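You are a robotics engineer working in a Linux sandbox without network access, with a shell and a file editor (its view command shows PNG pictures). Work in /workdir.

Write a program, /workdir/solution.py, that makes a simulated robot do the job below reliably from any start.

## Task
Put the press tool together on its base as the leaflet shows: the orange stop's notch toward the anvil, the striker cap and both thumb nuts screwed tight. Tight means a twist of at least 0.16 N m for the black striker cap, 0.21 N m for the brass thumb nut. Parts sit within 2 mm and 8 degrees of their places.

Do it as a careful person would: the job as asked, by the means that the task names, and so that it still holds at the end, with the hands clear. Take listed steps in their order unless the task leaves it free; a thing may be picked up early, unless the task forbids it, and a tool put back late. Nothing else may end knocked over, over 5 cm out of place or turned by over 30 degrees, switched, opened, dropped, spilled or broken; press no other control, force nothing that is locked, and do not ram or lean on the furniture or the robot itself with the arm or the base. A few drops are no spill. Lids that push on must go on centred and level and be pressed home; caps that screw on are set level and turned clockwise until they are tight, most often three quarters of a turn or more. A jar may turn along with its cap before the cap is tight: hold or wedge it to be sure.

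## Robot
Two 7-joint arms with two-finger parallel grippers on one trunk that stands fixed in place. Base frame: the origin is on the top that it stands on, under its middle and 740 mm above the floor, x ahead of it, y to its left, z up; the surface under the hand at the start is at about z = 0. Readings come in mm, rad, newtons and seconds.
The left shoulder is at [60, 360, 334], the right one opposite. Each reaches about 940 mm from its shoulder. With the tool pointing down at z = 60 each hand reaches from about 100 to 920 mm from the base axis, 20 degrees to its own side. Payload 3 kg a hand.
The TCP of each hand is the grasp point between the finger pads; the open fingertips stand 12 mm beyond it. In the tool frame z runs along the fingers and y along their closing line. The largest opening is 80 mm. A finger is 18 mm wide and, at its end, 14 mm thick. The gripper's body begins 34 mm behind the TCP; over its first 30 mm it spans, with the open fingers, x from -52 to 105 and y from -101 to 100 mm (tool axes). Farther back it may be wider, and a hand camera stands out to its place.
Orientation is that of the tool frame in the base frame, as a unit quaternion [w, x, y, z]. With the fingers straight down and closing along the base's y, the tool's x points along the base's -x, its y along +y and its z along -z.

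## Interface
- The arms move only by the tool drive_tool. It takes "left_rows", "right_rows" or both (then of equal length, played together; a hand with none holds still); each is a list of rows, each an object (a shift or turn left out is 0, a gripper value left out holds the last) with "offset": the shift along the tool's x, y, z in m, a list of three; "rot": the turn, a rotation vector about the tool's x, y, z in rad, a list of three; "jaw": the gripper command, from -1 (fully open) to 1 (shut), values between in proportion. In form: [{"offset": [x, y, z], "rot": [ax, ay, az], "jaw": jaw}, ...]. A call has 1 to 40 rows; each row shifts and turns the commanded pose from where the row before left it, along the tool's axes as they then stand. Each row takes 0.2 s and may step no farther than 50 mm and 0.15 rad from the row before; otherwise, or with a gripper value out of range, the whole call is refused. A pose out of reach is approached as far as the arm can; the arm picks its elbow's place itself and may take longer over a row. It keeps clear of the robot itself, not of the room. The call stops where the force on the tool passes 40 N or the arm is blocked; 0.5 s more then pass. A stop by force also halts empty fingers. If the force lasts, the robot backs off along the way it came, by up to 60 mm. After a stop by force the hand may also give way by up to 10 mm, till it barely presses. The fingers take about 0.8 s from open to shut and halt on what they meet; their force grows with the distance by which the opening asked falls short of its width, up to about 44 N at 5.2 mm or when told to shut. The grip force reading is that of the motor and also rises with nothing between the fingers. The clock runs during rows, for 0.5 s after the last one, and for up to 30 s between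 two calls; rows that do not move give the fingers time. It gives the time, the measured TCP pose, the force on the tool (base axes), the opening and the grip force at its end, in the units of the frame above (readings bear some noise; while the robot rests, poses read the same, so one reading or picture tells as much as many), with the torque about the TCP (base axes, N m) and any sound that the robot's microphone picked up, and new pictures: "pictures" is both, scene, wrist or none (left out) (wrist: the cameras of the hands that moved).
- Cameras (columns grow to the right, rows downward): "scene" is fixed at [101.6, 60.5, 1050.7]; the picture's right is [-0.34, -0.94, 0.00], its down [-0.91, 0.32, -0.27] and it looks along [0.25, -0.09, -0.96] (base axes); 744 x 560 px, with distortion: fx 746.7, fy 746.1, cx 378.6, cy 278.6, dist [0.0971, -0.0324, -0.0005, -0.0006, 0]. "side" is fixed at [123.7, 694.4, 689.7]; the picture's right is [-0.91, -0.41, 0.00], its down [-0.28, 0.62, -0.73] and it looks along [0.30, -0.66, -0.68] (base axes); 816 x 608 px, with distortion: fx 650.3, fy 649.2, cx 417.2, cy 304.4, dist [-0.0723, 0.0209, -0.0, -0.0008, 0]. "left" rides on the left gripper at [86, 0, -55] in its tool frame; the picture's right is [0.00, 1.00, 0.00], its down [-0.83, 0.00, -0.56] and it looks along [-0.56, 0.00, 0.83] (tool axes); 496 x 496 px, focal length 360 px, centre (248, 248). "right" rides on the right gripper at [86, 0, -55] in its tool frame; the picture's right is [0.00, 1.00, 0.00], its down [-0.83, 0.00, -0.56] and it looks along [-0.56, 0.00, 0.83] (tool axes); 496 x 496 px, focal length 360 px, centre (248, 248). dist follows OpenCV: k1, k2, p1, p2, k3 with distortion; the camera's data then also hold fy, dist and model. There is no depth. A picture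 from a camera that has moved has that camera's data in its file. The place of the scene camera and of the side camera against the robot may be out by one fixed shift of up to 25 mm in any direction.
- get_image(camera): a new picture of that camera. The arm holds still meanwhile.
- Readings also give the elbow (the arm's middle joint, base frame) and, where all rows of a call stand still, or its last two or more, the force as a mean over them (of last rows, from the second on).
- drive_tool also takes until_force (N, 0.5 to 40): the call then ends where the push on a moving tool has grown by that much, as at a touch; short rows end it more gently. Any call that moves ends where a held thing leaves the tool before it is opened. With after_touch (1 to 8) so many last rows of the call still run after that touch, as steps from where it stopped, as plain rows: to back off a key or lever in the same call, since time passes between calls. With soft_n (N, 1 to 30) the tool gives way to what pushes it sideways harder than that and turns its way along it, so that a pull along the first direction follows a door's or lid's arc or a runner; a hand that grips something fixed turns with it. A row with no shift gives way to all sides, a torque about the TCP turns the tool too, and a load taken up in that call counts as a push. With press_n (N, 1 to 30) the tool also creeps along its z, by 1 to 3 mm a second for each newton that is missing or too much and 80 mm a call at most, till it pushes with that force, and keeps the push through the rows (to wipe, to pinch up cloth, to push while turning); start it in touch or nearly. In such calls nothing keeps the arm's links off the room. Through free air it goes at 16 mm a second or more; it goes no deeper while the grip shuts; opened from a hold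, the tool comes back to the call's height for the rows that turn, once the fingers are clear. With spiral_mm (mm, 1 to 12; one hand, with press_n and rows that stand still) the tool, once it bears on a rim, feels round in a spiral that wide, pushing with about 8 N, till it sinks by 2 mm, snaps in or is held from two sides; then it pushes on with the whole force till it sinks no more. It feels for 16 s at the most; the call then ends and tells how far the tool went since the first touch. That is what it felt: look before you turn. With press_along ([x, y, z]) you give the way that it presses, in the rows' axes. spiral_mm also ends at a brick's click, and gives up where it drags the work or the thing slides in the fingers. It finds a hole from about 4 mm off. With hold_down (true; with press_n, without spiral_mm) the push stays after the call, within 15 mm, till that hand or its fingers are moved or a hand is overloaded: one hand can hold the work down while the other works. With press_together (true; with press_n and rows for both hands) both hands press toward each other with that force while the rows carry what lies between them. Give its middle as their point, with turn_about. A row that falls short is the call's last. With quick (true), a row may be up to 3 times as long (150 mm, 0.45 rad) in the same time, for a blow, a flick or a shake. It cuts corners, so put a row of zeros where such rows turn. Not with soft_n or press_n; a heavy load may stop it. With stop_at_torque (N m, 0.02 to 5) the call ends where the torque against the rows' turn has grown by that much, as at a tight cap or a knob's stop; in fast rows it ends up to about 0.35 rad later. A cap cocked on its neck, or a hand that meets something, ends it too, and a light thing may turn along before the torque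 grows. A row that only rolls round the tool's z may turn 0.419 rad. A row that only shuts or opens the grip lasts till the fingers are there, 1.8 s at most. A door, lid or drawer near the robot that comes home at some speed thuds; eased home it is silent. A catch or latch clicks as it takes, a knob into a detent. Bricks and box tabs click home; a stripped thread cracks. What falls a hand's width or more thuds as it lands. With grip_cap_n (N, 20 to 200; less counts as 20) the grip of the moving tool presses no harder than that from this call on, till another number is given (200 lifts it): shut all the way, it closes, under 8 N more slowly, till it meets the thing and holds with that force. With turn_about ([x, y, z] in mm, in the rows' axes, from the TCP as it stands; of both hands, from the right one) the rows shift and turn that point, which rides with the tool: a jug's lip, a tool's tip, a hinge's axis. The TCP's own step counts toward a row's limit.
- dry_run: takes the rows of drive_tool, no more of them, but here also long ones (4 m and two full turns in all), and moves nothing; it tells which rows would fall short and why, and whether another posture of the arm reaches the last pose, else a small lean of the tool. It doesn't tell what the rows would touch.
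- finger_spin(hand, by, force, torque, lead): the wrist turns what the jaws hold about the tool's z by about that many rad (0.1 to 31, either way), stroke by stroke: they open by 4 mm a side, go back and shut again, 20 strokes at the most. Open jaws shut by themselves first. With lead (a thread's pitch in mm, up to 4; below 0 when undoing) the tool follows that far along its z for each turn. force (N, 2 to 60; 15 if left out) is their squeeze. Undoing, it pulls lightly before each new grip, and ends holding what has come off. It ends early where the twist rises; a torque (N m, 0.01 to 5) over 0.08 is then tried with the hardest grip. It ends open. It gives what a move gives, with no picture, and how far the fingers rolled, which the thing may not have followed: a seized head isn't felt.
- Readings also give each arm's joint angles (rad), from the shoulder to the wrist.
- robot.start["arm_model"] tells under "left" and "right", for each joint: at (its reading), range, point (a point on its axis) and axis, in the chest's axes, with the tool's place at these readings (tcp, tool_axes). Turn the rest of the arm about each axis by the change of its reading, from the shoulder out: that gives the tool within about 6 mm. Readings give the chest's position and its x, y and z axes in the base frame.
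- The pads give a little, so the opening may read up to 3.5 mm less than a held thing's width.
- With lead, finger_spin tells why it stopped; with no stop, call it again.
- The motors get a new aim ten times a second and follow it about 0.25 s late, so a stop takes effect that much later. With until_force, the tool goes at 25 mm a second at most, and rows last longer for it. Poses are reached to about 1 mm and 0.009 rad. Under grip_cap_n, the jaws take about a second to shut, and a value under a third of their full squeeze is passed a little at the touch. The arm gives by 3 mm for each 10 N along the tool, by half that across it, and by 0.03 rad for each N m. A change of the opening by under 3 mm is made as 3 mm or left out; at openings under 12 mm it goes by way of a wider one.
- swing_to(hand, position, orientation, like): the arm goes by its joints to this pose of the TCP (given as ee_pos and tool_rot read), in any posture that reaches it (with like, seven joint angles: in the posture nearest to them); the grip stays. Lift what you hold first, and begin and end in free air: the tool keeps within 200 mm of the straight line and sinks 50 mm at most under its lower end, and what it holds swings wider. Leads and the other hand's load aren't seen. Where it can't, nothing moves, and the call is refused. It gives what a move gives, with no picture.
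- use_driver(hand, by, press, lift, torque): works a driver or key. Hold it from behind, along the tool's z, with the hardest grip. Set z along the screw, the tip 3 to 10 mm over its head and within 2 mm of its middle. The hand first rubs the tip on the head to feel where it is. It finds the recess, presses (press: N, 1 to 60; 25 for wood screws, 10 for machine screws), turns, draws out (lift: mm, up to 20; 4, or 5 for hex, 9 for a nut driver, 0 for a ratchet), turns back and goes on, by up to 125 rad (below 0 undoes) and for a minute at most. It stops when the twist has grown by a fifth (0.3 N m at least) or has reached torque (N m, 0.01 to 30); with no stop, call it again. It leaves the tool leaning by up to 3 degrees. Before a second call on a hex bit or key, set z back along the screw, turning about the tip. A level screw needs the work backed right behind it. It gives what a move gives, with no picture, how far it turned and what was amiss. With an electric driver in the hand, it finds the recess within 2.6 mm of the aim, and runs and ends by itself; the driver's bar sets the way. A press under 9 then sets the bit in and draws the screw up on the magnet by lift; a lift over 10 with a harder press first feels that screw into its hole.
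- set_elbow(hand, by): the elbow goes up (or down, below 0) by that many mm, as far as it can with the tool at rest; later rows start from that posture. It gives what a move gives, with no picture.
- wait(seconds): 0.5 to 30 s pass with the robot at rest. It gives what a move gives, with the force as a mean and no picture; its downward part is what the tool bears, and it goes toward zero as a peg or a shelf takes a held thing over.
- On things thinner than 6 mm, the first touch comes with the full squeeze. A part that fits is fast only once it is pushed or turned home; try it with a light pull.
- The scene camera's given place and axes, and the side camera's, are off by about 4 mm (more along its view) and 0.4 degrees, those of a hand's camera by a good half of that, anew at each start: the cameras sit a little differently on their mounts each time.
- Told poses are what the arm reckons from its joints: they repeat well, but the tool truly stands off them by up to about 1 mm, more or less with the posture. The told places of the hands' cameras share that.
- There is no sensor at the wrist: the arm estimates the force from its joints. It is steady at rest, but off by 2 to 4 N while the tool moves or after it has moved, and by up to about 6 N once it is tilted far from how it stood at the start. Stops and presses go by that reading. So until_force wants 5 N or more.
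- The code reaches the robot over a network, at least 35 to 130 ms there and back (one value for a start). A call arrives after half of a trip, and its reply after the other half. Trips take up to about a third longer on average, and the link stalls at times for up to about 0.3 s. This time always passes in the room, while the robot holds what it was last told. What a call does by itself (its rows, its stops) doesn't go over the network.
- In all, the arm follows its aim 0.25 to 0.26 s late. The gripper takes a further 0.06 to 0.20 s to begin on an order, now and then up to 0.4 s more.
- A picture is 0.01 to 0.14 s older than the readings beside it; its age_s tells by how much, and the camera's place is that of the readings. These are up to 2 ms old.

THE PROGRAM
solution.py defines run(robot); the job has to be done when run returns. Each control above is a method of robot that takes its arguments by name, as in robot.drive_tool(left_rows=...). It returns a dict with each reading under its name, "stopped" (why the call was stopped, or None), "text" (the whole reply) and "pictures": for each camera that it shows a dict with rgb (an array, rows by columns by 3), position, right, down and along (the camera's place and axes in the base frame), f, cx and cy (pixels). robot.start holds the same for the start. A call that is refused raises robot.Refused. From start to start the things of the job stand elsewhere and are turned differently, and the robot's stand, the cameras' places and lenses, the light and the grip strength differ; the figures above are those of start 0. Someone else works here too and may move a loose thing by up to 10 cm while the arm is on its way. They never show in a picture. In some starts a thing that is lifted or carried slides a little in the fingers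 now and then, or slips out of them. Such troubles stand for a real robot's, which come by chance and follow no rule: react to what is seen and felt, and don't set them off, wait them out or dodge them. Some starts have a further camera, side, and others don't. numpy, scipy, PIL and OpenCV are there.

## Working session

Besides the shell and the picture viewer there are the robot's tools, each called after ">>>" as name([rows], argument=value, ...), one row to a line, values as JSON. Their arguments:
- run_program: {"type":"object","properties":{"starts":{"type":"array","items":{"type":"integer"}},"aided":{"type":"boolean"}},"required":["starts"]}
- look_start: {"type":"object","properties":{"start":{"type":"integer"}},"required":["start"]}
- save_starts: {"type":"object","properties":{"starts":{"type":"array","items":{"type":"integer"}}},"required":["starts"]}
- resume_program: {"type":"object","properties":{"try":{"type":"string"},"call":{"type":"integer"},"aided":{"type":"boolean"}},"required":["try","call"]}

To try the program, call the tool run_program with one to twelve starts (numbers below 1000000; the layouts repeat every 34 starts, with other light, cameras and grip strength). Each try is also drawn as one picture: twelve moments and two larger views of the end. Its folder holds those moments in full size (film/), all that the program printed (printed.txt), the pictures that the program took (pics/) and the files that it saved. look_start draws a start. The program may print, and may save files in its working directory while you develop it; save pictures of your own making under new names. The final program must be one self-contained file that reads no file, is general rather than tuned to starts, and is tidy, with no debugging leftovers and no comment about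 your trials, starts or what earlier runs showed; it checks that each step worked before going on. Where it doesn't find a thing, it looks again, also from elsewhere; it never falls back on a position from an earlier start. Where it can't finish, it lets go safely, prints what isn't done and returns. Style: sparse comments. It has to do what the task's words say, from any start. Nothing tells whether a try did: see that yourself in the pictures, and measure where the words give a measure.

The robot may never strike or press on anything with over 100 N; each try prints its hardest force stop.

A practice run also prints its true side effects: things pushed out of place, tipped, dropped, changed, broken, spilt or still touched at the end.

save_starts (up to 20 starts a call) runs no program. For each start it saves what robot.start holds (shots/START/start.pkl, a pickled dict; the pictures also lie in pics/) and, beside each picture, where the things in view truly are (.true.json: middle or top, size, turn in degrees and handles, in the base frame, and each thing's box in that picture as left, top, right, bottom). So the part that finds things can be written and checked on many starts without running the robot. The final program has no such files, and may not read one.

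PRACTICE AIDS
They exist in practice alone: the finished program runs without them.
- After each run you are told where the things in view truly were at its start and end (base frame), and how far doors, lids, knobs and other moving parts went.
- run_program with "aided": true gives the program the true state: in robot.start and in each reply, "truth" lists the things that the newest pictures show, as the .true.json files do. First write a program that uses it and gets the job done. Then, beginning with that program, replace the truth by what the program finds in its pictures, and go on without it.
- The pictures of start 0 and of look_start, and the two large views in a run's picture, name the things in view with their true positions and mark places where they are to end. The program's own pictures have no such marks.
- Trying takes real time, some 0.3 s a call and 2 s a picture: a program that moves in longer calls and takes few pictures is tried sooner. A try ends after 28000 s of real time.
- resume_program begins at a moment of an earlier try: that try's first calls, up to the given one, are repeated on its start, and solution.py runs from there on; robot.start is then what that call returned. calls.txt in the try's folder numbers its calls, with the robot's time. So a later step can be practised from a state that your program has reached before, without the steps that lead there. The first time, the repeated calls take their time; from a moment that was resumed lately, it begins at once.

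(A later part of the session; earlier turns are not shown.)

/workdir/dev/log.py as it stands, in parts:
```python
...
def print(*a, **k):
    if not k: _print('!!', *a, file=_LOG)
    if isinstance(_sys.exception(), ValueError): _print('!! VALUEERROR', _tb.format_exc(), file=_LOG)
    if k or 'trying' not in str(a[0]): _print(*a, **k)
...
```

>>> run_program(starts=[360,361,362,363,364,365,366,367,368,369,370,371])

```text
start 360: the program ran to its end; ended at 738 s after 542 calls; force stops 0; side effects: none; picture: runs/042_start360/film.png
truly, at the start (base frame, mm): press tool base middle [298.0, 13.0, 61.0], turned -162.0 degrees; brass anvil middle [374.0, -104.0, 11.0], turned 46.0 degrees; steel dowel middle [376.0, -253.0, 23.0], turned -77.0 degrees; steel dowel middle [385.0, -292.0, 23.0], turned -77.0 degrees; orange back stop middle [139.0, -53.0, 6.0], turned 176.0 degrees; black stop collar middle [437.0, 62.0, 13.0], turned 76.0 degrees; blue die spring middle [432.0, 5.0, 16.0], turned 45.0 degrees; black stop collar middle [138.0, 2.0, 13.0], turned 118.0 degrees; blue die spring middle [188.0, -122.0, 16.0], turned -157.0 degrees; silver stripper plate middle [228.0, 263.0, 18.0], turned -89.0 degrees; red top plate middle [413.0, 274.0, 17.0], turned 101.0 degrees; steel punch middle [302.0, -129.0, 34.0], turned -131.0 degrees; black striker cap middle [279.0, -274.0, 16.0], turned 175.0 degrees; brass thumb nut middle [489.0, -309.0, 8.0], turned -163.0 degrees; brass thumb nut middle [245.0, 138.0, 8.0], turned 154.0 degrees; wooden pin block middle [387.0, -298.0, 10.0], turned -77.0 degrees
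truly, at the end (base frame, mm): press tool base middle [298.0, 13.0, 61.0], turned -162.0 degrees; brass anvil middle [297.0, 13.0, 25.0], turned 48.0 degrees; steel dowel middle [332.0, -14.0, 31.0], turned -88.0 degrees; steel dowel middle [286.0, -29.0, 31.0], turned -72.0 degrees; orange back stop middle [308.0, -20.0, 30.0], turned -162.0 degrees; black stop collar middle [355.0, 31.0, 37.0], turned 67.0 degrees; blue die spring middle [355.0, 31.0, 74.0], turned 47.0 degrees; black stop collar middle [241.0, -5.0, 37.0], turned 133.0 degrees; blue die spring middle [241.0, -5.0, 74.0], turned -140.0 degrees; silver stripper plate middle [298.0, 13.0, 54.0], turned -162.0 degrees; red top plate middle [298.0, 13.0, 100.0], turned 17.0 degrees; steel punch middle [298.0, 13.0, 85.0], turned -95.0 degrees; black striker cap middle [298.0, 13.0, 120.0], turned -152.0 degrees; brass thumb nut middle [241.0, -5.0, 112.0], turned -171.0 degrees; brass thumb nut middle [355.0, 31.0, 112.0], turned 116.0 degrees
the stripper slid in the fingers; trying again
the spring is not in the fingers; trying again
the spring slid in the fingers; trying again
the plate is not in the fingers; trying again
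The press tool is together.

start 361: the program ran to its end; ended at 857 s after 575 calls; force stops 0; side effects: none; picture: runs/042_start361/film.png
truly, at the start (base frame, mm): press tool base middle [154.0, -134.0, 61.0], turned -45.0 degrees; brass anvil middle [206.0, -295.0, 11.0], turned 141.0 degrees; steel dowel middle [368.0, -444.0, 23.0], turned -87.0 degrees; steel dowel middle [370.0, -484.0, 23.0], turned -87.0 degrees; orange back stop middle [327.0, -48.0, 6.0], turned 16.0 degrees; black stop collar middle [434.0, -99.0, 13.0], turned 104.0 degrees; blue die spring middle [286.0, -285.0, 16.0], turned -140.0 degrees; black stop collar middle [539.0, -451.0, 13.0], turned -140.0 degrees; blue die spring middle [350.0, -653.0, 16.0], turned 13.0 degrees; silver stripper plate middle [278.0, 180.0, 18.0], turned -99.0 degrees; red top plate middle [378.0, 124.0, 24.0], turned 67.0 degrees; steel punch middle [363.0, -388.0, 34.0], turned 53.0 degrees; black striker cap middle [369.0, -269.0, 16.0], turned 177.0 degrees; brass thumb nut middle [143.0, -448.0, 8.0], turned 53.0 degrees; brass thumb nut middle [245.0, -568.0, 8.0], turned -62.0 degrees; press tool leaflet middle [597.0, -144.0, 133.0], turned -91.0 degrees
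truly, at the end (base frame, mm): press tool base middle [154.0, -134.0, 61.0], turned -45.0 degrees; brass anvil middle [154.0, -133.0, 25.0], turned -144.0 degrees; steel dowel middle [163.0, -91.0, 31.0], turned 0.0 degrees; steel dowel middle [196.0, -125.0, 31.0], turned -14.0 degrees; orange back stop middle [178.0, -110.0, 30.0], turned -45.0 degrees; black stop collar middle [112.0, -91.0, 37.0], turned 43.0 degrees; blue die spring middle [111.0, -91.0, 74.0], turned 177.0 degrees; black stop collar middle [196.0, -176.0, 37.0], turned -69.0 degrees; blue die spring middle [197.0, -176.0, 74.0], turned -3.0 degrees; silver stripper plate middle [154.0, -134.0, 54.0], turned 135.0 degrees; red top plate middle [154.0, -133.0, 100.0], turned 134.0 degrees; steel punch middle [153.0, -133.0, 85.0], turned -67.0 degrees; black striker cap middle [154.0, -133.0, 120.0], turned 161.0 degrees; brass thumb nut middle [112.0, -91.0, 112.0], turned 133.0 degrees; brass thumb nut middle [196.0, -176.0, 112.0], turned -59.0 degrees
the collar is not in the fingers; trying again
The press tool is together.

start 362: the program ran to its end; ended at 875 s after 590 calls; force stops 0; side effects: none; picture: runs/042_start362/film.png
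truly, at the start (base frame, mm): press tool base middle [201.0, 104.0, 61.0], turned -180.0 degrees; brass anvil middle [202.0, -109.0, 11.0], turned 82.0 degrees; steel dowel middle [447.0, -251.0, 23.0], turned -65.0 degrees; steel dowel middle [464.0, -287.0, 23.0], turned -65.0 degrees; orange back stop middle [158.0, 261.0, 6.0], turned -109.0 degrees; black stop collar middle [347.0, -117.0, 13.0], turned -45.0 degrees; blue die spring middle [207.0, -220.0, 16.0], turned 172.0 degrees; black stop collar middle [439.0, 13.0, 13.0], turned -89.0 degrees; blue die spring middle [197.0, -58.0, 16.0], turned -168.0 degrees; silver stripper plate middle [298.0, 300.0, 18.0], turned -84.0 degrees; red top plate middle [417.0, 367.0, 17.0], turned -179.0 degrees; steel punch middle [69.0, -113.0, 34.0], turned 51.0 degrees; black striker cap middle [357.0, 72.0, 16.0], turned -81.0 degrees; brass thumb nut middle [384.0, -42.0, 8.0], turned -84.0 degrees; brass thumb nut middle [315.0, -26.0, 8.0], turned -65.0 degrees; wooden pin block middle [466.0, -292.0, 10.0], turned -65.0 degrees
truly, at the end (base frame, mm): press tool base middle [201.0, 104.0, 61.0], turned -180.0 degrees; brass anvil middle [201.0, 103.0, 25.0], turned -158.0 degrees; steel dowel middle [225.0, 68.0, 31.0], turned 30.0 degrees; steel dowel middle [177.0, 68.0, 31.0], turned 0.0 degrees; orange back stop middle [201.0, 69.0, 30.0], turned 180.0 degrees; black stop collar middle [141.0, 104.0, 37.0], turned -23.0 degrees; blue die spring middle [141.0, 104.0, 74.0], turned -23.0 degrees; black stop collar middle [261.0, 104.0, 37.0], turned -67.0 degrees; blue die spring middle [261.0, 105.0, 74.0], turned -173.0 degrees; silver stripper plate middle [201.0, 104.0, 54.0], turned 0.0 degrees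; red top plate middle [201.0, 104.0, 100.0], turned 180.0 degrees; steel punch middle [201.0, 104.0, 85.0], turned 8.0 degrees; black striker cap middle [201.0, 104.0, 120.0], turned -66.0 degrees; brass thumb nut middle [141.0, 103.0, 112.0], turned -97.0 degrees; brass thumb nut middle [261.0, 104.0, 112.0], turned -96.0 degrees
the right arm finds no clear way; trying again
The press tool is together.

start 363: the program ran to its end; ended at 795 s after 584 calls; force stops 0; side effects: none; picture: runs/042_start363/film.png
truly, at the start (base frame, mm): press tool base middle [344.0, 89.0, 61.0], turned 95.0 degrees; brass anvil middle [108.0, -143.0, 11.0], turned 148.0 degrees; steel dowel middle [385.0, -144.0, 23.0], turned -107.0 degrees; steel dowel middle [373.0, -183.0, 23.0], turned -107.0 degrees; orange back stop middle [397.0, 439.0, 6.0], turned 36.0 degrees; black stop collar middle [210.0, -95.0, 13.0], turned -149.0 degrees; blue die spring middle [258.0, -274.0, 16.0], turned 104.0 degrees; black stop collar middle [445.0, -61.0, 13.0], turned -140.0 degrees; blue die spring middle [401.0, -335.0, 16.0], turned 90.0 degrees; silver stripper plate middle [294.0, 297.0, 18.0], turned -76.0 degrees; red top plate middle [142.0, 172.0, 10.0], turned -157.0 degrees; steel punch middle [256.0, -216.0, 34.0], turned 75.0 degrees; black striker cap middle [212.0, -164.0, 16.0], turned 169.0 degrees; brass thumb nut middle [179.0, -333.0, 8.0], turned -123.0 degrees; brass thumb nut middle [437.0, -395.0, 8.0], turned 162.0 degrees; press tool leaflet middle [607.0, 71.0, 133.0], turned -91.0 degrees
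truly, at the end (base frame, mm): press tool base middle [344.0, 88.0, 61.0], turned 95.0 degrees; brass anvil middle [343.0, 88.0, 25.0], turned -147.0 degrees; steel dowel middle [310.0, 61.0, 31.0], turned -40.0 degrees; steel dowel middle [305.0, 109.0, 31.0], turned -84.0 degrees; orange back stop middle [309.0, 86.0, 30.0], turned 95.0 degrees; black stop collar middle [338.0, 148.0, 37.0], turned -77.0 degrees; blue die spring middle [349.0, 29.0, 74.0], turned 165.0 degrees; black stop collar middle [349.0, 29.0, 37.0], turned -137.0 degrees; blue die spring middle [338.0, 147.0, 74.0], turned 155.0 degrees; silver stripper plate middle [344.0, 88.0, 54.0], turned -85.0 degrees; red top plate middle [344.0, 88.0, 100.0], turned 95.0 degrees; steel punch middle [344.0, 88.0, 85.0], turned 128.0 degrees; black striker cap middle [344.0, 88.0, 120.0], turned -156.0 degrees; brass thumb nut middle [349.0, 29.0, 112.0], turned 166.0 degrees; brass thumb nut middle [338.0, 148.0, 112.0], turned -147.0 degrees
the left arm finds no clear way; trying again
The press tool is together.

start 364: the program ran to its end; ended at 741 s after 537 calls; force stops 0; side effects: none; picture: runs/042_start364/film.png
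truly, at the start (base frame, mm): press tool base middle [192.0, 18.0, 61.0], turned -55.0 degrees; brass anvil middle [327.0, 125.0, 11.0], turned 72.0 degrees; steel dowel middle [392.0, -299.0, 23.0], turned -112.0 degrees; steel dowel middle [377.0, -336.0, 23.0], turned -112.0 degrees; orange back stop middle [256.0, 288.0, 6.0], turned 127.0 degrees; black stop collar middle [326.0, -51.0, 13.0], turned -97.0 degrees; blue die spring middle [444.0, 83.0, 16.0], turned -121.0 degrees; black stop collar middle [318.0, 0.0, 13.0], turned 72.0 degrees; blue die spring middle [280.0, -299.0, 16.0], turned -145.0 degrees; silver stripper plate middle [393.0, 256.0, 18.0], turned -91.0 degrees; red top plate middle [495.0, 312.0, 20.0], turned 82.0 degrees; steel punch middle [463.0, -221.0, 34.0], turned -67.0 degrees; black striker cap middle [500.0, -340.0, 16.0], turned -154.0 degrees; brass thumb nut middle [463.0, -507.0, 8.0], turned 127.0 degrees; brass thumb nut middle [412.0, -13.0, 8.0], turned -145.0 degrees; press tool leaflet middle [612.0, -76.0, 133.0], turned -94.0 degrees
truly, at the end (base frame, mm): press tool base middle [192.0, 17.0, 61.0], turned -55.0 degrees; brass anvil middle [192.0, 17.0, 25.0], turned 62.0 degrees; steel dowel middle [207.0, 57.0, 31.0], turned 4.0 degrees; steel dowel middle [235.0, 18.0, 31.0], turned -99.0 degrees; orange back stop middle [219.0, 36.0, 30.0], turned -54.0 degrees; black stop collar middle [226.0, -32.0, 37.0], turned -91.0 degrees; blue die spring middle [157.0, 66.0, 74.0], turned -94.0 degrees; black stop collar middle [157.0, 66.0, 37.0], turned 94.0 degrees; blue die spring middle [226.0, -32.0, 74.0], turned -110.0 degrees; silver stripper plate middle [192.0, 17.0, 54.0], turned -55.0 degrees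; red top plate middle [192.0, 17.0, 100.0], turned 125.0 degrees; steel punch middle [192.0, 17.0, 85.0], turned -14.0 degrees; black striker cap middle [192.0, 17.0, 120.0], turned -45.0 degrees; brass thumb nut middle [227.0, -32.0, 112.0], turned 177.0 degrees; brass thumb nut middle [157.0, 66.0, 112.0], turned -140.0 degrees
The press tool is together.

start 365: the program ran to its end; ended at 741 s after 557 calls; force stops 0; side effects: none; picture: runs/042_start365/film.png
truly, at the start (base frame, mm): press tool base middle [402.0, -140.0, 61.0], turned -2.0 degrees; brass anvil middle [433.0, -356.0, 11.0], turned 41.0 degrees; steel dowel middle [340.0, -376.0, 23.0], turned -96.0 degrees; steel dowel middle [336.0, -415.0, 23.0], turned -96.0 degrees; orange back stop middle [235.0, -156.0, 6.0], turned -143.0 degrees; black stop collar middle [111.0, -137.0, 13.0], turned -171.0 degrees; blue die spring middle [348.0, -556.0, 16.0], turned 17.0 degrees; black stop collar middle [282.0, -286.0, 13.0], turned 116.0 degrees; blue die spring middle [177.0, -562.0, 16.0], turned 150.0 degrees; silver stripper plate middle [169.0, 146.0, 18.0], turned -103.0 degrees; red top plate middle [346.0, 68.0, 10.0], turned -113.0 degrees; steel punch middle [241.0, -349.0, 34.0], turned 25.0 degrees; black striker cap middle [88.0, -221.0, 16.0], turned 40.0 degrees; brass thumb nut middle [368.0, -293.0, 8.0], turned 70.0 degrees; brass thumb nut middle [166.0, -488.0, 8.0], turned -94.0 degrees; press tool leaflet middle [624.0, -118.0, 133.0], turned -91.0 degrees
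truly, at the end (base frame, mm): press tool base middle [401.0, -140.0, 61.0], turned -2.0 degrees; brass anvil middle [401.0, -140.0, 25.0], turned 83.0 degrees; steel dowel middle [379.0, -103.0, 31.0], turned -122.0 degrees; steel dowel middle [427.0, -105.0, 31.0], turned -92.0 degrees; orange back stop middle [403.0, -105.0, 30.0], turned -2.0 degrees; black stop collar middle [461.0, -142.0, 37.0], turned -111.0 degrees; blue die spring middle [341.0, -138.0, 74.0], turned 75.0 degrees; black stop collar middle [342.0, -137.0, 37.0], turned 159.0 degrees; silver stripper plate middle [401.0, -140.0, 54.0], turned 178.0 degrees; red top plate middle [401.0, -140.0, 100.0], turned 177.0 degrees; steel punch middle [401.0, -140.0, 85.0], turned -6.0 degrees; black striker cap middle [401.0, -140.0, 120.0], turned 112.0 degrees; brass thumb nut middle [342.0, -137.0, 112.0], turned 0.0 degrees; brass thumb nut middle [461.0, -142.0, 112.0], turned -22.0 degrees
The press tool is together.

start 366: the program ran to its end; ended at 732 s after 553 calls; force stops 0; side effects: none; picture: runs/042_start366/film.png
truly, at the start (base frame, mm): press tool base middle [327.0, 81.0, 61.0], turned -100.0 degrees; brass anvil middle [291.0, -132.0, 11.0], turned 151.0 degrees; steel dowel middle [341.0, -221.0, 23.0], turned -73.0 degrees; steel dowel middle [352.0, -259.0, 23.0], turned -73.0 degrees; orange back stop middle [178.0, 124.0, 6.0], turned 22.0 degrees; black stop collar middle [479.0, 76.0, 13.0], turned 20.0 degrees; blue die spring middle [470.0, -5.0, 16.0], turned -13.0 degrees; black stop collar middle [442.0, -188.0, 13.0], turned -141.0 degrees; blue die spring middle [435.0, -66.0, 16.0], turned -168.0 degrees; silver stripper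 plate middle [257.0, 307.0, 18.0], turned -83.0 degrees; red top plate middle [404.0, 395.0, 10.0], turned 163.0 degrees; steel punch middle [176.0, -209.0, 34.0], turned 40.0 degrees; black striker cap middle [312.0, -68.0, 16.0], turned -97.0 degrees; brass thumb nut middle [275.0, -292.0, 8.0], turned -161.0 degrees; brass thumb nut middle [214.0, -120.0, 8.0], turned 23.0 degrees; press tool leaflet middle [630.0, 54.0, 133.0], turned -90.0 degrees
truly, at the end (base frame, mm): press tool base middle [327.0, 81.0, 61.0], turned -100.0 degrees; brass anvil middle [327.0, 81.0, 25.0], turned 171.0 degrees; steel dowel middle [366.0, 98.0, 31.0], turned -9.0 degrees; steel dowel middle [358.0, 51.0, 31.0], turned -55.0 degrees; orange back stop middle [360.0, 75.0, 30.0], turned -100.0 degrees; black stop collar middle [337.0, 140.0, 37.0], turned 25.0 degrees; blue die spring middle [337.0, 139.0, 74.0], turned 8.0 degrees; black stop collar middle [317.0, 22.0, 37.0], turned -106.0 degrees; blue die spring middle [316.0, 22.0, 74.0], turned -152.0 degrees; silver stripper plate middle [327.0, 81.0, 54.0], turned -100.0 degrees; red top plate middle [327.0, 81.0, 100.0], turned 80.0 degrees; steel punch middle [327.0, 81.0, 85.0], turned -74.0 degrees; black striker cap middle [327.0, 81.0, 120.0], turned -92.0 degrees; brass thumb nut middle [317.0, 22.0, 112.0], turned -155.0 degrees; brass thumb nut middle [337.0, 140.0, 112.0], turned 5.0 degrees
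The press tool is together.

start 367: the program ran to its end; ended at 884 s after 619 calls; force stops 0; side effects: none; picture: runs/042_start367/film.png
truly, at the start (base frame, mm): press tool base middle [366.0, 98.0, 61.0], turned 97.0 degrees; brass anvil middle [188.0, -161.0, 11.0], turned -36.0 degrees; steel dowel middle [335.0, -260.0, 23.0], turned -88.0 degrees; steel dowel middle [336.0, -300.0, 23.0], turned -88.0 degrees; orange back stop middle [196.0, 114.0, 6.0], turned -42.0 degrees; black stop collar middle [131.0, -162.0, 13.0], turned 175.0 degrees; blue die spring middle [491.0, -318.0, 16.0], turned -38.0 degrees; black stop collar middle [172.0, -31.0, 13.0], turned -154.0 degrees; blue die spring middle [270.0, 67.0, 16.0], turned 127.0 degrees; silver stripper plate middle [230.0, 257.0, 18.0], turned -76.0 degrees; red top plate middle [100.0, 160.0, 10.0], turned 74.0 degrees; steel punch middle [139.0, -259.0, 34.0], turned -129.0 degrees; black striker cap middle [7.0, -177.0, 16.0], turned -47.0 degrees; brass thumb nut middle [204.0, -315.0, 8.0], turned -163.0 degrees; brass thumb nut middle [298.0, -168.0, 8.0], turned -161.0 degrees; wooden pin block middle [336.0, -306.0, 10.0], turned -88.0 degrees
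truly, at the end (base frame, mm): press tool base middle [366.0, 98.0, 61.0], turned 97.0 degrees; brass anvil middle [366.0, 98.0, 25.0], turned 0.0 degrees; steel dowel middle [333.0, 70.0, 31.0], turned -113.0 degrees; steel dowel middle [327.0, 117.0, 31.0], turned -69.0 degrees; orange back stop middle [332.0, 94.0, 30.0], turned 97.0 degrees; black stop collar middle [359.0, 157.0, 37.0], turned -135.0 degrees; blue die spring middle [358.0, 157.0, 74.0], turned 43.0 degrees; black stop collar middle [373.0, 38.0, 37.0], turned -177.0 degrees; blue die spring middle [373.0, 38.0, 74.0], turned 133.0 degrees; silver stripper plate middle [366.0, 98.0, 54.0], turned -83.0 degrees; red top plate middle [366.0, 98.0, 100.0], turned -84.0 degrees; steel punch middle [366.0, 98.0, 85.0], turned 134.0 degrees; black striker cap middle [366.0, 98.0, 120.0], turned -131.0 degrees; brass thumb nut middle [358.0, 157.0, 112.0], turned 89.0 degrees; brass thumb nut middle [373.0, 38.0, 112.0], turned -167.0 degrees
the right arm finds no clear way; trying again
The press tool is together.

start 368: the program ran to its end; ended at 858 s after 593 calls; force stops 1, the hardest at 40 N; side effects: none; picture: runs/042_start368/film.png
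truly, at the start (base frame, mm): press tool base middle [340.0, 107.0, 61.0], turned 148.0 degrees; brass anvil middle [199.0, 55.0, 11.0], turned 78.0 degrees; steel dowel middle [345.0, -195.0, 23.0], turned -92.0 degrees; steel dowel middle [344.0, -235.0, 23.0], turned -92.0 degrees; orange back stop middle [145.0, 216.0, 6.0], turned 106.0 degrees; black stop collar middle [275.0, -93.0, 13.0], turned -110.0 degrees; blue die spring middle [123.0, -147.0, 16.0], turned 108.0 degrees; black stop collar middle [219.0, -208.0, 13.0], turned 166.0 degrees; blue die spring middle [114.0, 41.0, 16.0], turned -58.0 degrees; silver stripper plate middle [248.0, 366.0, 18.0], turned -107.0 degrees; red top plate middle [433.0, 330.0, 21.0], turned 172.0 degrees; steel punch middle [406.0, -193.0, 34.0], turned 175.0 degrees; black striker cap middle [287.0, -376.0, 16.0], turned -74.0 degrees; brass thumb nut middle [128.0, 101.0, 8.0], turned -109.0 degrees; brass thumb nut middle [398.0, -70.0, 8.0], turned 176.0 degrees; press tool leaflet middle [567.0, 64.0, 133.0], turned -93.0 degrees
truly, at the end (base frame, mm): press tool base middle [340.0, 107.0, 61.0], turned 148.0 degrees; brass anvil middle [340.0, 106.0, 25.0], turned 91.0 degrees; steel dowel middle [341.0, 63.0, 31.0], turned -77.0 degrees; steel dowel middle [301.0, 89.0, 31.0], turned -92.0 degrees; orange back stop middle [322.0, 78.0, 30.0], turned 148.0 degrees; black stop collar middle [391.0, 75.0, 37.0], turned -98.0 degrees; blue die spring middle [289.0, 138.0, 74.0], turned 47.0 degrees; black stop collar middle [289.0, 138.0, 37.0], turned -158.0 degrees; blue die spring middle [391.0, 75.0, 74.0], turned -24.0 degrees; silver stripper plate middle [340.0, 106.0, 54.0], turned 148.0 degrees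; red top plate middle [340.0, 107.0, 100.0], turned 148.0 degrees; steel punch middle [340.0, 106.0, 85.0], turned -157.0 degrees; black striker cap middle [340.0, 107.0, 120.0], turned -133.0 degrees; brass thumb nut middle [289.0, 138.0, 112.0], turned -179.0 degrees; brass thumb nut middle [391.0, 75.0, 112.0], turned 134.0 degrees
the plate is not in the fingers; trying again
the nut is not in the fingers; trying again
The press tool is together.

start 369: the program ran to its end; ended at 812 s after 590 calls; force stops 0; side effects: none; picture: runs/042_start369/film.png
truly, at the start (base frame, mm): press tool base middle [341.0, -65.0, 61.0], turned -125.0 degrees; brass anvil middle [320.0, -199.0, 11.0], turned -178.0 degrees; steel dowel middle [352.0, -381.0, 23.0], turned -76.0 degrees; steel dowel middle [361.0, -420.0, 23.0], turned -76.0 degrees; orange back stop middle [201.0, -17.0, 6.0], turned 65.0 degrees; black stop collar middle [141.0, -253.0, 13.0], turned -87.0 degrees; blue die spring middle [124.0, -198.0, 16.0], turned 146.0 degrees; black stop collar middle [264.0, -343.0, 13.0], turned 119.0 degrees; blue die spring middle [502.0, -484.0, 16.0], turned -107.0 degrees; silver stripper plate middle [167.0, 165.0, 18.0], turned -104.0 degrees; red top plate middle [292.0, 213.0, 19.0], turned -125.0 degrees; steel punch middle [400.0, -571.0, 34.0], turned 180.0 degrees; black striker cap middle [416.0, -225.0, 16.0], turned 4.0 degrees; brass thumb nut middle [517.0, -428.0, 8.0], turned -103.0 degrees; brass thumb nut middle [200.0, -417.0, 8.0], turned 74.0 degrees; press tool leaflet middle [577.0, -84.0, 133.0], turned -91.0 degrees
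truly, at the end (base frame, mm): press tool base middle [341.0, -65.0, 61.0], turned -125.0 degrees; brass anvil middle [341.0, -65.0, 25.0], turned -152.0 degrees; steel dowel middle [385.0, -67.0, 31.0], turned -5.0 degrees; steel dowel middle [357.0, -106.0, 31.0], turned 142.0 degrees; orange back stop middle [370.0, -85.0, 30.0], turned -125.0 degrees; black stop collar middle [376.0, -16.0, 37.0], turned -28.0 degrees; blue die spring middle [376.0, -16.0, 74.0], turned -117.0 degrees; black stop collar middle [307.0, -114.0, 37.0], turned 175.0 degrees; blue die spring middle [307.0, -114.0, 74.0], turned -74.0 degrees; silver stripper plate middle [342.0, -66.0, 54.0], turned -125.0 degrees; red top plate middle [341.0, -65.0, 100.0], turned -126.0 degrees; steel punch middle [341.0, -65.0, 85.0], turned -80.0 degrees; black striker cap middle [341.0, -65.0, 120.0], turned 58.0 degrees; brass thumb nut middle [376.0, -16.0, 112.0], turned -103.0 degrees; brass thumb nut middle [307.0, -114.0, 112.0], turned 71.0 degrees
the collar slid in the fingers; trying again
the punch is not in the fingers; trying again
The press tool is together.

start 370: the program ran to its end; ended at 840 s after 555 calls; force stops 0; side effects: none; picture: runs/042_start370/film.png
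truly, at the start (base frame, mm): press tool base middle [310.0, -248.0, 61.0], turned -73.0 degrees; brass anvil middle [361.0, -439.0, 11.0], turned 90.0 degrees; steel dowel middle [313.0, -550.0, 23.0], turned -53.0 degrees; steel dowel middle [337.0, -582.0, 23.0], turned -53.0 degrees; orange back stop middle [199.0, -63.0, 6.0], turned 84.0 degrees; black stop collar middle [203.0, -305.0, 13.0], turned -23.0 degrees; blue die spring middle [210.0, -628.0, 16.0], turned -69.0 degrees; black stop collar middle [397.0, -387.0, 13.0], turned 36.0 degrees; blue die spring middle [201.0, -428.0, 16.0], turned -47.0 degrees; silver stripper plate middle [270.0, 61.0, 18.0], turned -81.0 degrees; red top plate middle [364.0, -5.0, 19.0], turned -73.0 degrees; steel punch middle [433.0, -644.0, 34.0], turned 178.0 degrees; black striker cap middle [446.0, -508.0, 16.0], turned 107.0 degrees; brass thumb nut middle [115.0, -574.0, 8.0], turned -58.0 degrees; brass thumb nut middle [511.0, -431.0, 8.0], turned -168.0 degrees; press tool leaflet middle [575.0, -152.0, 133.0], turned -89.0 degrees
truly, at the end (base frame, mm): press tool base middle [310.0, -248.0, 61.0], turned -73.0 degrees; brass anvil middle [310.0, -248.0, 25.0], turned -178.0 degrees; steel dowel middle [337.0, -214.0, 31.0], turned 17.0 degrees; steel dowel middle [351.0, -260.0, 31.0], turned 16.0 degrees; orange back stop middle [342.0, -238.0, 30.0], turned -73.0 degrees; black stop collar middle [292.0, -190.0, 37.0], turned 9.0 degrees; black stop collar middle [327.0, -305.0, 37.0], turned 37.0 degrees; blue die spring middle [292.0, -190.0, 74.0], turned 9.0 degrees; silver stripper plate middle [310.0, -248.0, 54.0], turned -73.0 degrees; red top plate middle [310.0, -248.0, 100.0], turned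 -73.0 degrees; steel punch middle [310.0, -248.0, 85.0], turned -121.0 degrees; black striker cap middle [310.0, -248.0, 120.0], turned 154.0 degrees; brass thumb nut middle [327.0, -305.0, 112.0], turned 14.0 degrees; brass thumb nut middle [292.0, -191.0, 112.0], turned -94.0 degrees
The press tool is together.

start 371: the program ran to its end; ended at 753 s after 543 calls; force stops 0; side effects: none; picture: runs/042_start371/film.png
truly, at the start (base frame, mm): press tool base middle [169.0, 65.0, 61.0], turned -179.0 degrees; brass anvil middle [217.0, -122.0, 11.0], turned 74.0 degrees; steel dowel middle [390.0, -280.0, 23.0], turned -84.0 degrees; steel dowel middle [394.0, -320.0, 23.0], turned -84.0 degrees; orange back stop middle [381.0, 140.0, 6.0], turned 140.0 degrees; black stop collar middle [301.0, -390.0, 13.0], turned -40.0 degrees; blue die spring middle [347.0, -36.0, 16.0], turned -125.0 degrees; black stop collar middle [194.0, -264.0, 13.0], turned -171.0 degrees; blue die spring middle [490.0, -377.0, 16.0], turned -136.0 degrees; silver stripper plate middle [206.0, 227.0, 18.0], turned -86.0 degrees; red top plate middle [389.0, 277.0, 10.0], turned 116.0 degrees; steel punch middle [540.0, -470.0, 34.0], turned -37.0 degrees; black striker cap middle [587.0, -230.0, 16.0], turned 147.0 degrees; brass thumb nut middle [406.0, -188.0, 8.0], turned 90.0 degrees; brass thumb nut middle [329.0, -458.0, 8.0], turned -135.0 degrees; press tool leaflet middle [582.0, 90.0, 133.0], turned -85.0 degrees
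truly, at the end (base frame, mm): press tool base middle [169.0, 64.0, 61.0], turned -179.0 degrees; brass anvil middle [169.0, 64.0, 25.0], turned 58.0 degrees; steel dowel middle [194.0, 29.0, 31.0], turned -44.0 degrees; steel dowel middle [146.0, 28.0, 31.0], turned -179.0 degrees; orange back stop middle [170.0, 30.0, 30.0], turned -179.0 degrees; black stop collar middle [109.0, 63.0, 37.0], turned -84.0 degrees; blue die spring middle [230.0, 65.0, 74.0], turned -111.0 degrees; black stop collar middle [229.0, 65.0, 37.0], turned 54.0 degrees; blue die spring middle [109.0, 63.0, 74.0], turned -49.0 degrees; silver stripper plate middle [169.0, 64.0, 54.0], turned 1.0 degrees; red top plate middle [169.0, 64.0, 100.0], turned 1.0 degrees; steel punch middle [170.0, 64.0, 85.0], turned 55.0 degrees; black striker cap middle [169.0, 64.0, 120.0], turned -151.0 degrees; brass thumb nut middle [229.0, 65.0, 112.0], turned 135.0 degrees; brass thumb nut middle [109.0, 63.0, 112.0], turned -154.0 degrees
The press tool is together.
```

```bash
cd /workdir && md5sum solution.py runs/042_start365/solution.py && ls runs/042_start365/film runs/042_start370/film | tr '\n' ' '; python3 - <<'E'
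import cv2,numpy as np
ims=[cv2.imread(f'/workdir/runs/042_start{s}/film.png') for s in (365,370)]
print([i.shape for i in ims])
h=ims[0].shape[0]
cv2.imwrite('/workdir/view/a.png',np.vstack([i[int(h*0.5):] for i in ims]))
E
cat runs/042_start368/printed.txt | cut -c1-300
```

```text
014bde31d7f0e09db1c297070622d84d  solution.py
014bde31d7f0e09db1c297070622d84d  runs/042_start365/solution.py
runs/042_start365/film: 00_0s.png 01_28s.png 02_83s.png 03_108s.png 04_136s.png 05_190s.png 06_235s.png 07_327s.png 08_405s.png 09_500s.png 10_684s.png 11_741s.png  runs/042_start370/film: 00_0s.png 01_24s.png 02_82s.png 03_114s.png 04_161s.png 05_201s.png 06_278s.png 07_346s.png 08_479s.png 09_590s.png 10_766s.png 11_840s.png [(1000, 1280, 3), (1000, 1280, 3)]
the plate is not in the fingers; trying again
the nut is not in the fingers; trying again
The press tool is together.
```

View /workdir/view/a.png

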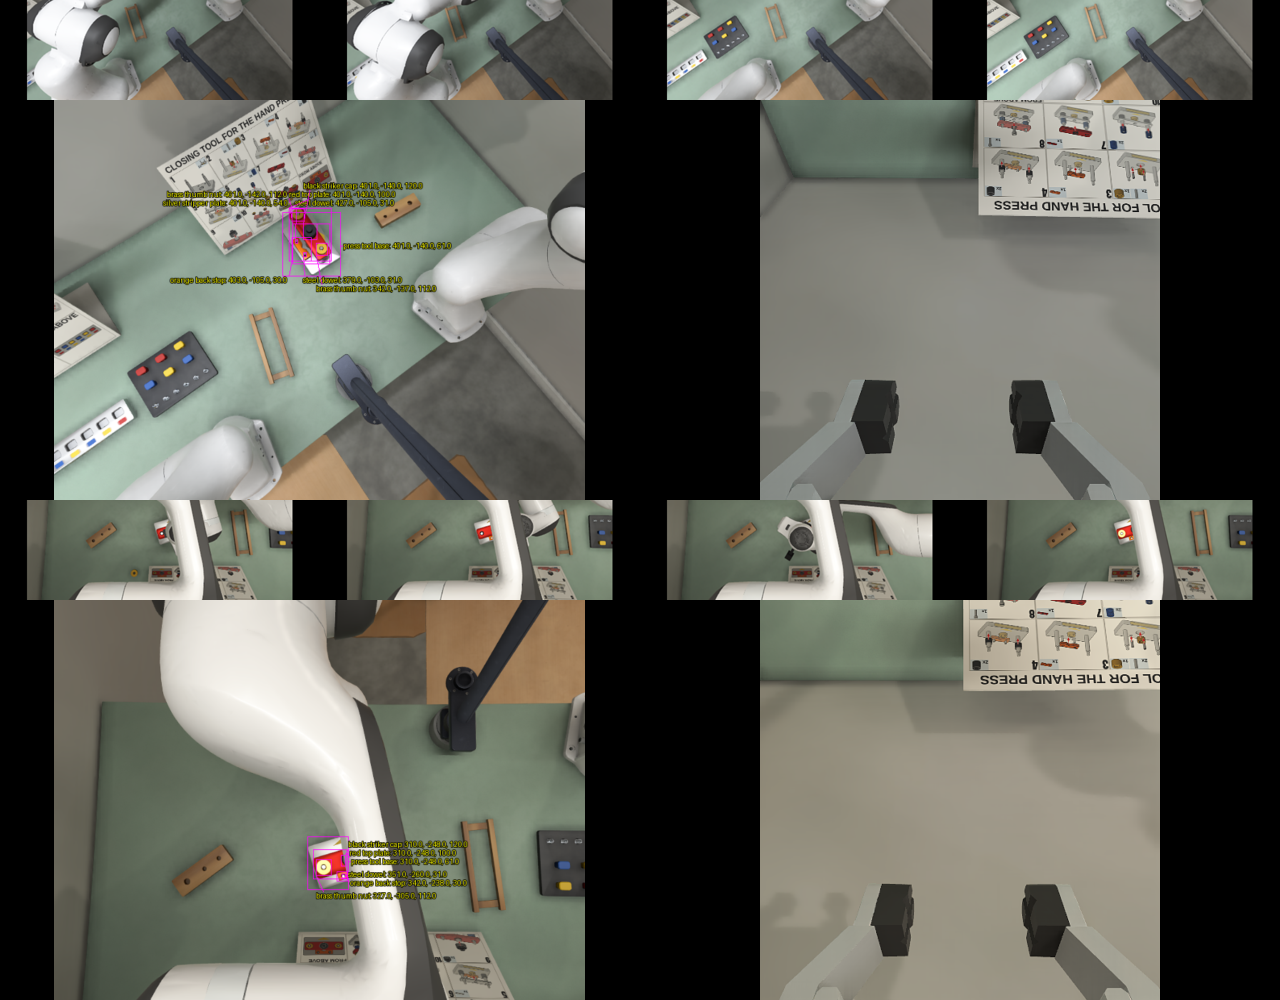

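```bash
cd /workdir && python3 - <<'E'
import glob,cv2,numpy as np
rows=[]
for s in (365,370):
    fs=sorted(glob.glob(f'runs/042_start{s}/pics/*_[lr]*.png'),key=lambda f:int(f.split('/')[-1].split('_')[0]))
    ims=[]
    for f in fs[-38:-20:2][:8]:
        im=cv2.resize(cv2.imread(f),(372,372),interpolation=cv2.INTER_AREA); cv2.putText(im,f'{s} '+f.split('/')[-1][:-4],(4,16),0,.55,(0,255,255),2); ims.append(im)
    rows+= [np.hstack(ims[:4]),np.hstack(ims[4:])]
cv2.imwrite('view/a.png',cv2.resize(np.vstack(rows),None,fx=.85,fy=.85,interpolation=cv2.INTER_AREA))
E
grep -n "#" solution.py | head -40; grep -n -i "trial\|start [0-9]\|debug\|earlier run" solution.py
```

```text
119:# ---------------------------------------------------------------- shapes
277:# The ways in which a part may lie: upright first, then as it may be left after slipping from the fingers.
324:# ---------------------------------------------------------------- arm kinematics
330:# Balls round the links: the joint whose frame carries each, its centre there and its radius.
430:# ---------------------------------------------------------------- clearance and planning
678:# ---------------------------------------------------------------- pictures and edge fitting
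872:# ---------------------------------------------------------------- hands
1150:# ---------------------------------------------------------------- finding things
1152:# Tints rate a colour from 0 to 1; r, b and light are log ratios, all 0 for the table's green.
1550:# ---------------------------------------------------------------- grips and seats
1610:# A plate that lies aslant leaves no room under its low side for a finger square to it.
1782:# ---------------------------------------------------------------- the job
1797:    # ---- knowing where things are
1993:    # ---- picking and setting down
2154:    # ---- assembling
```

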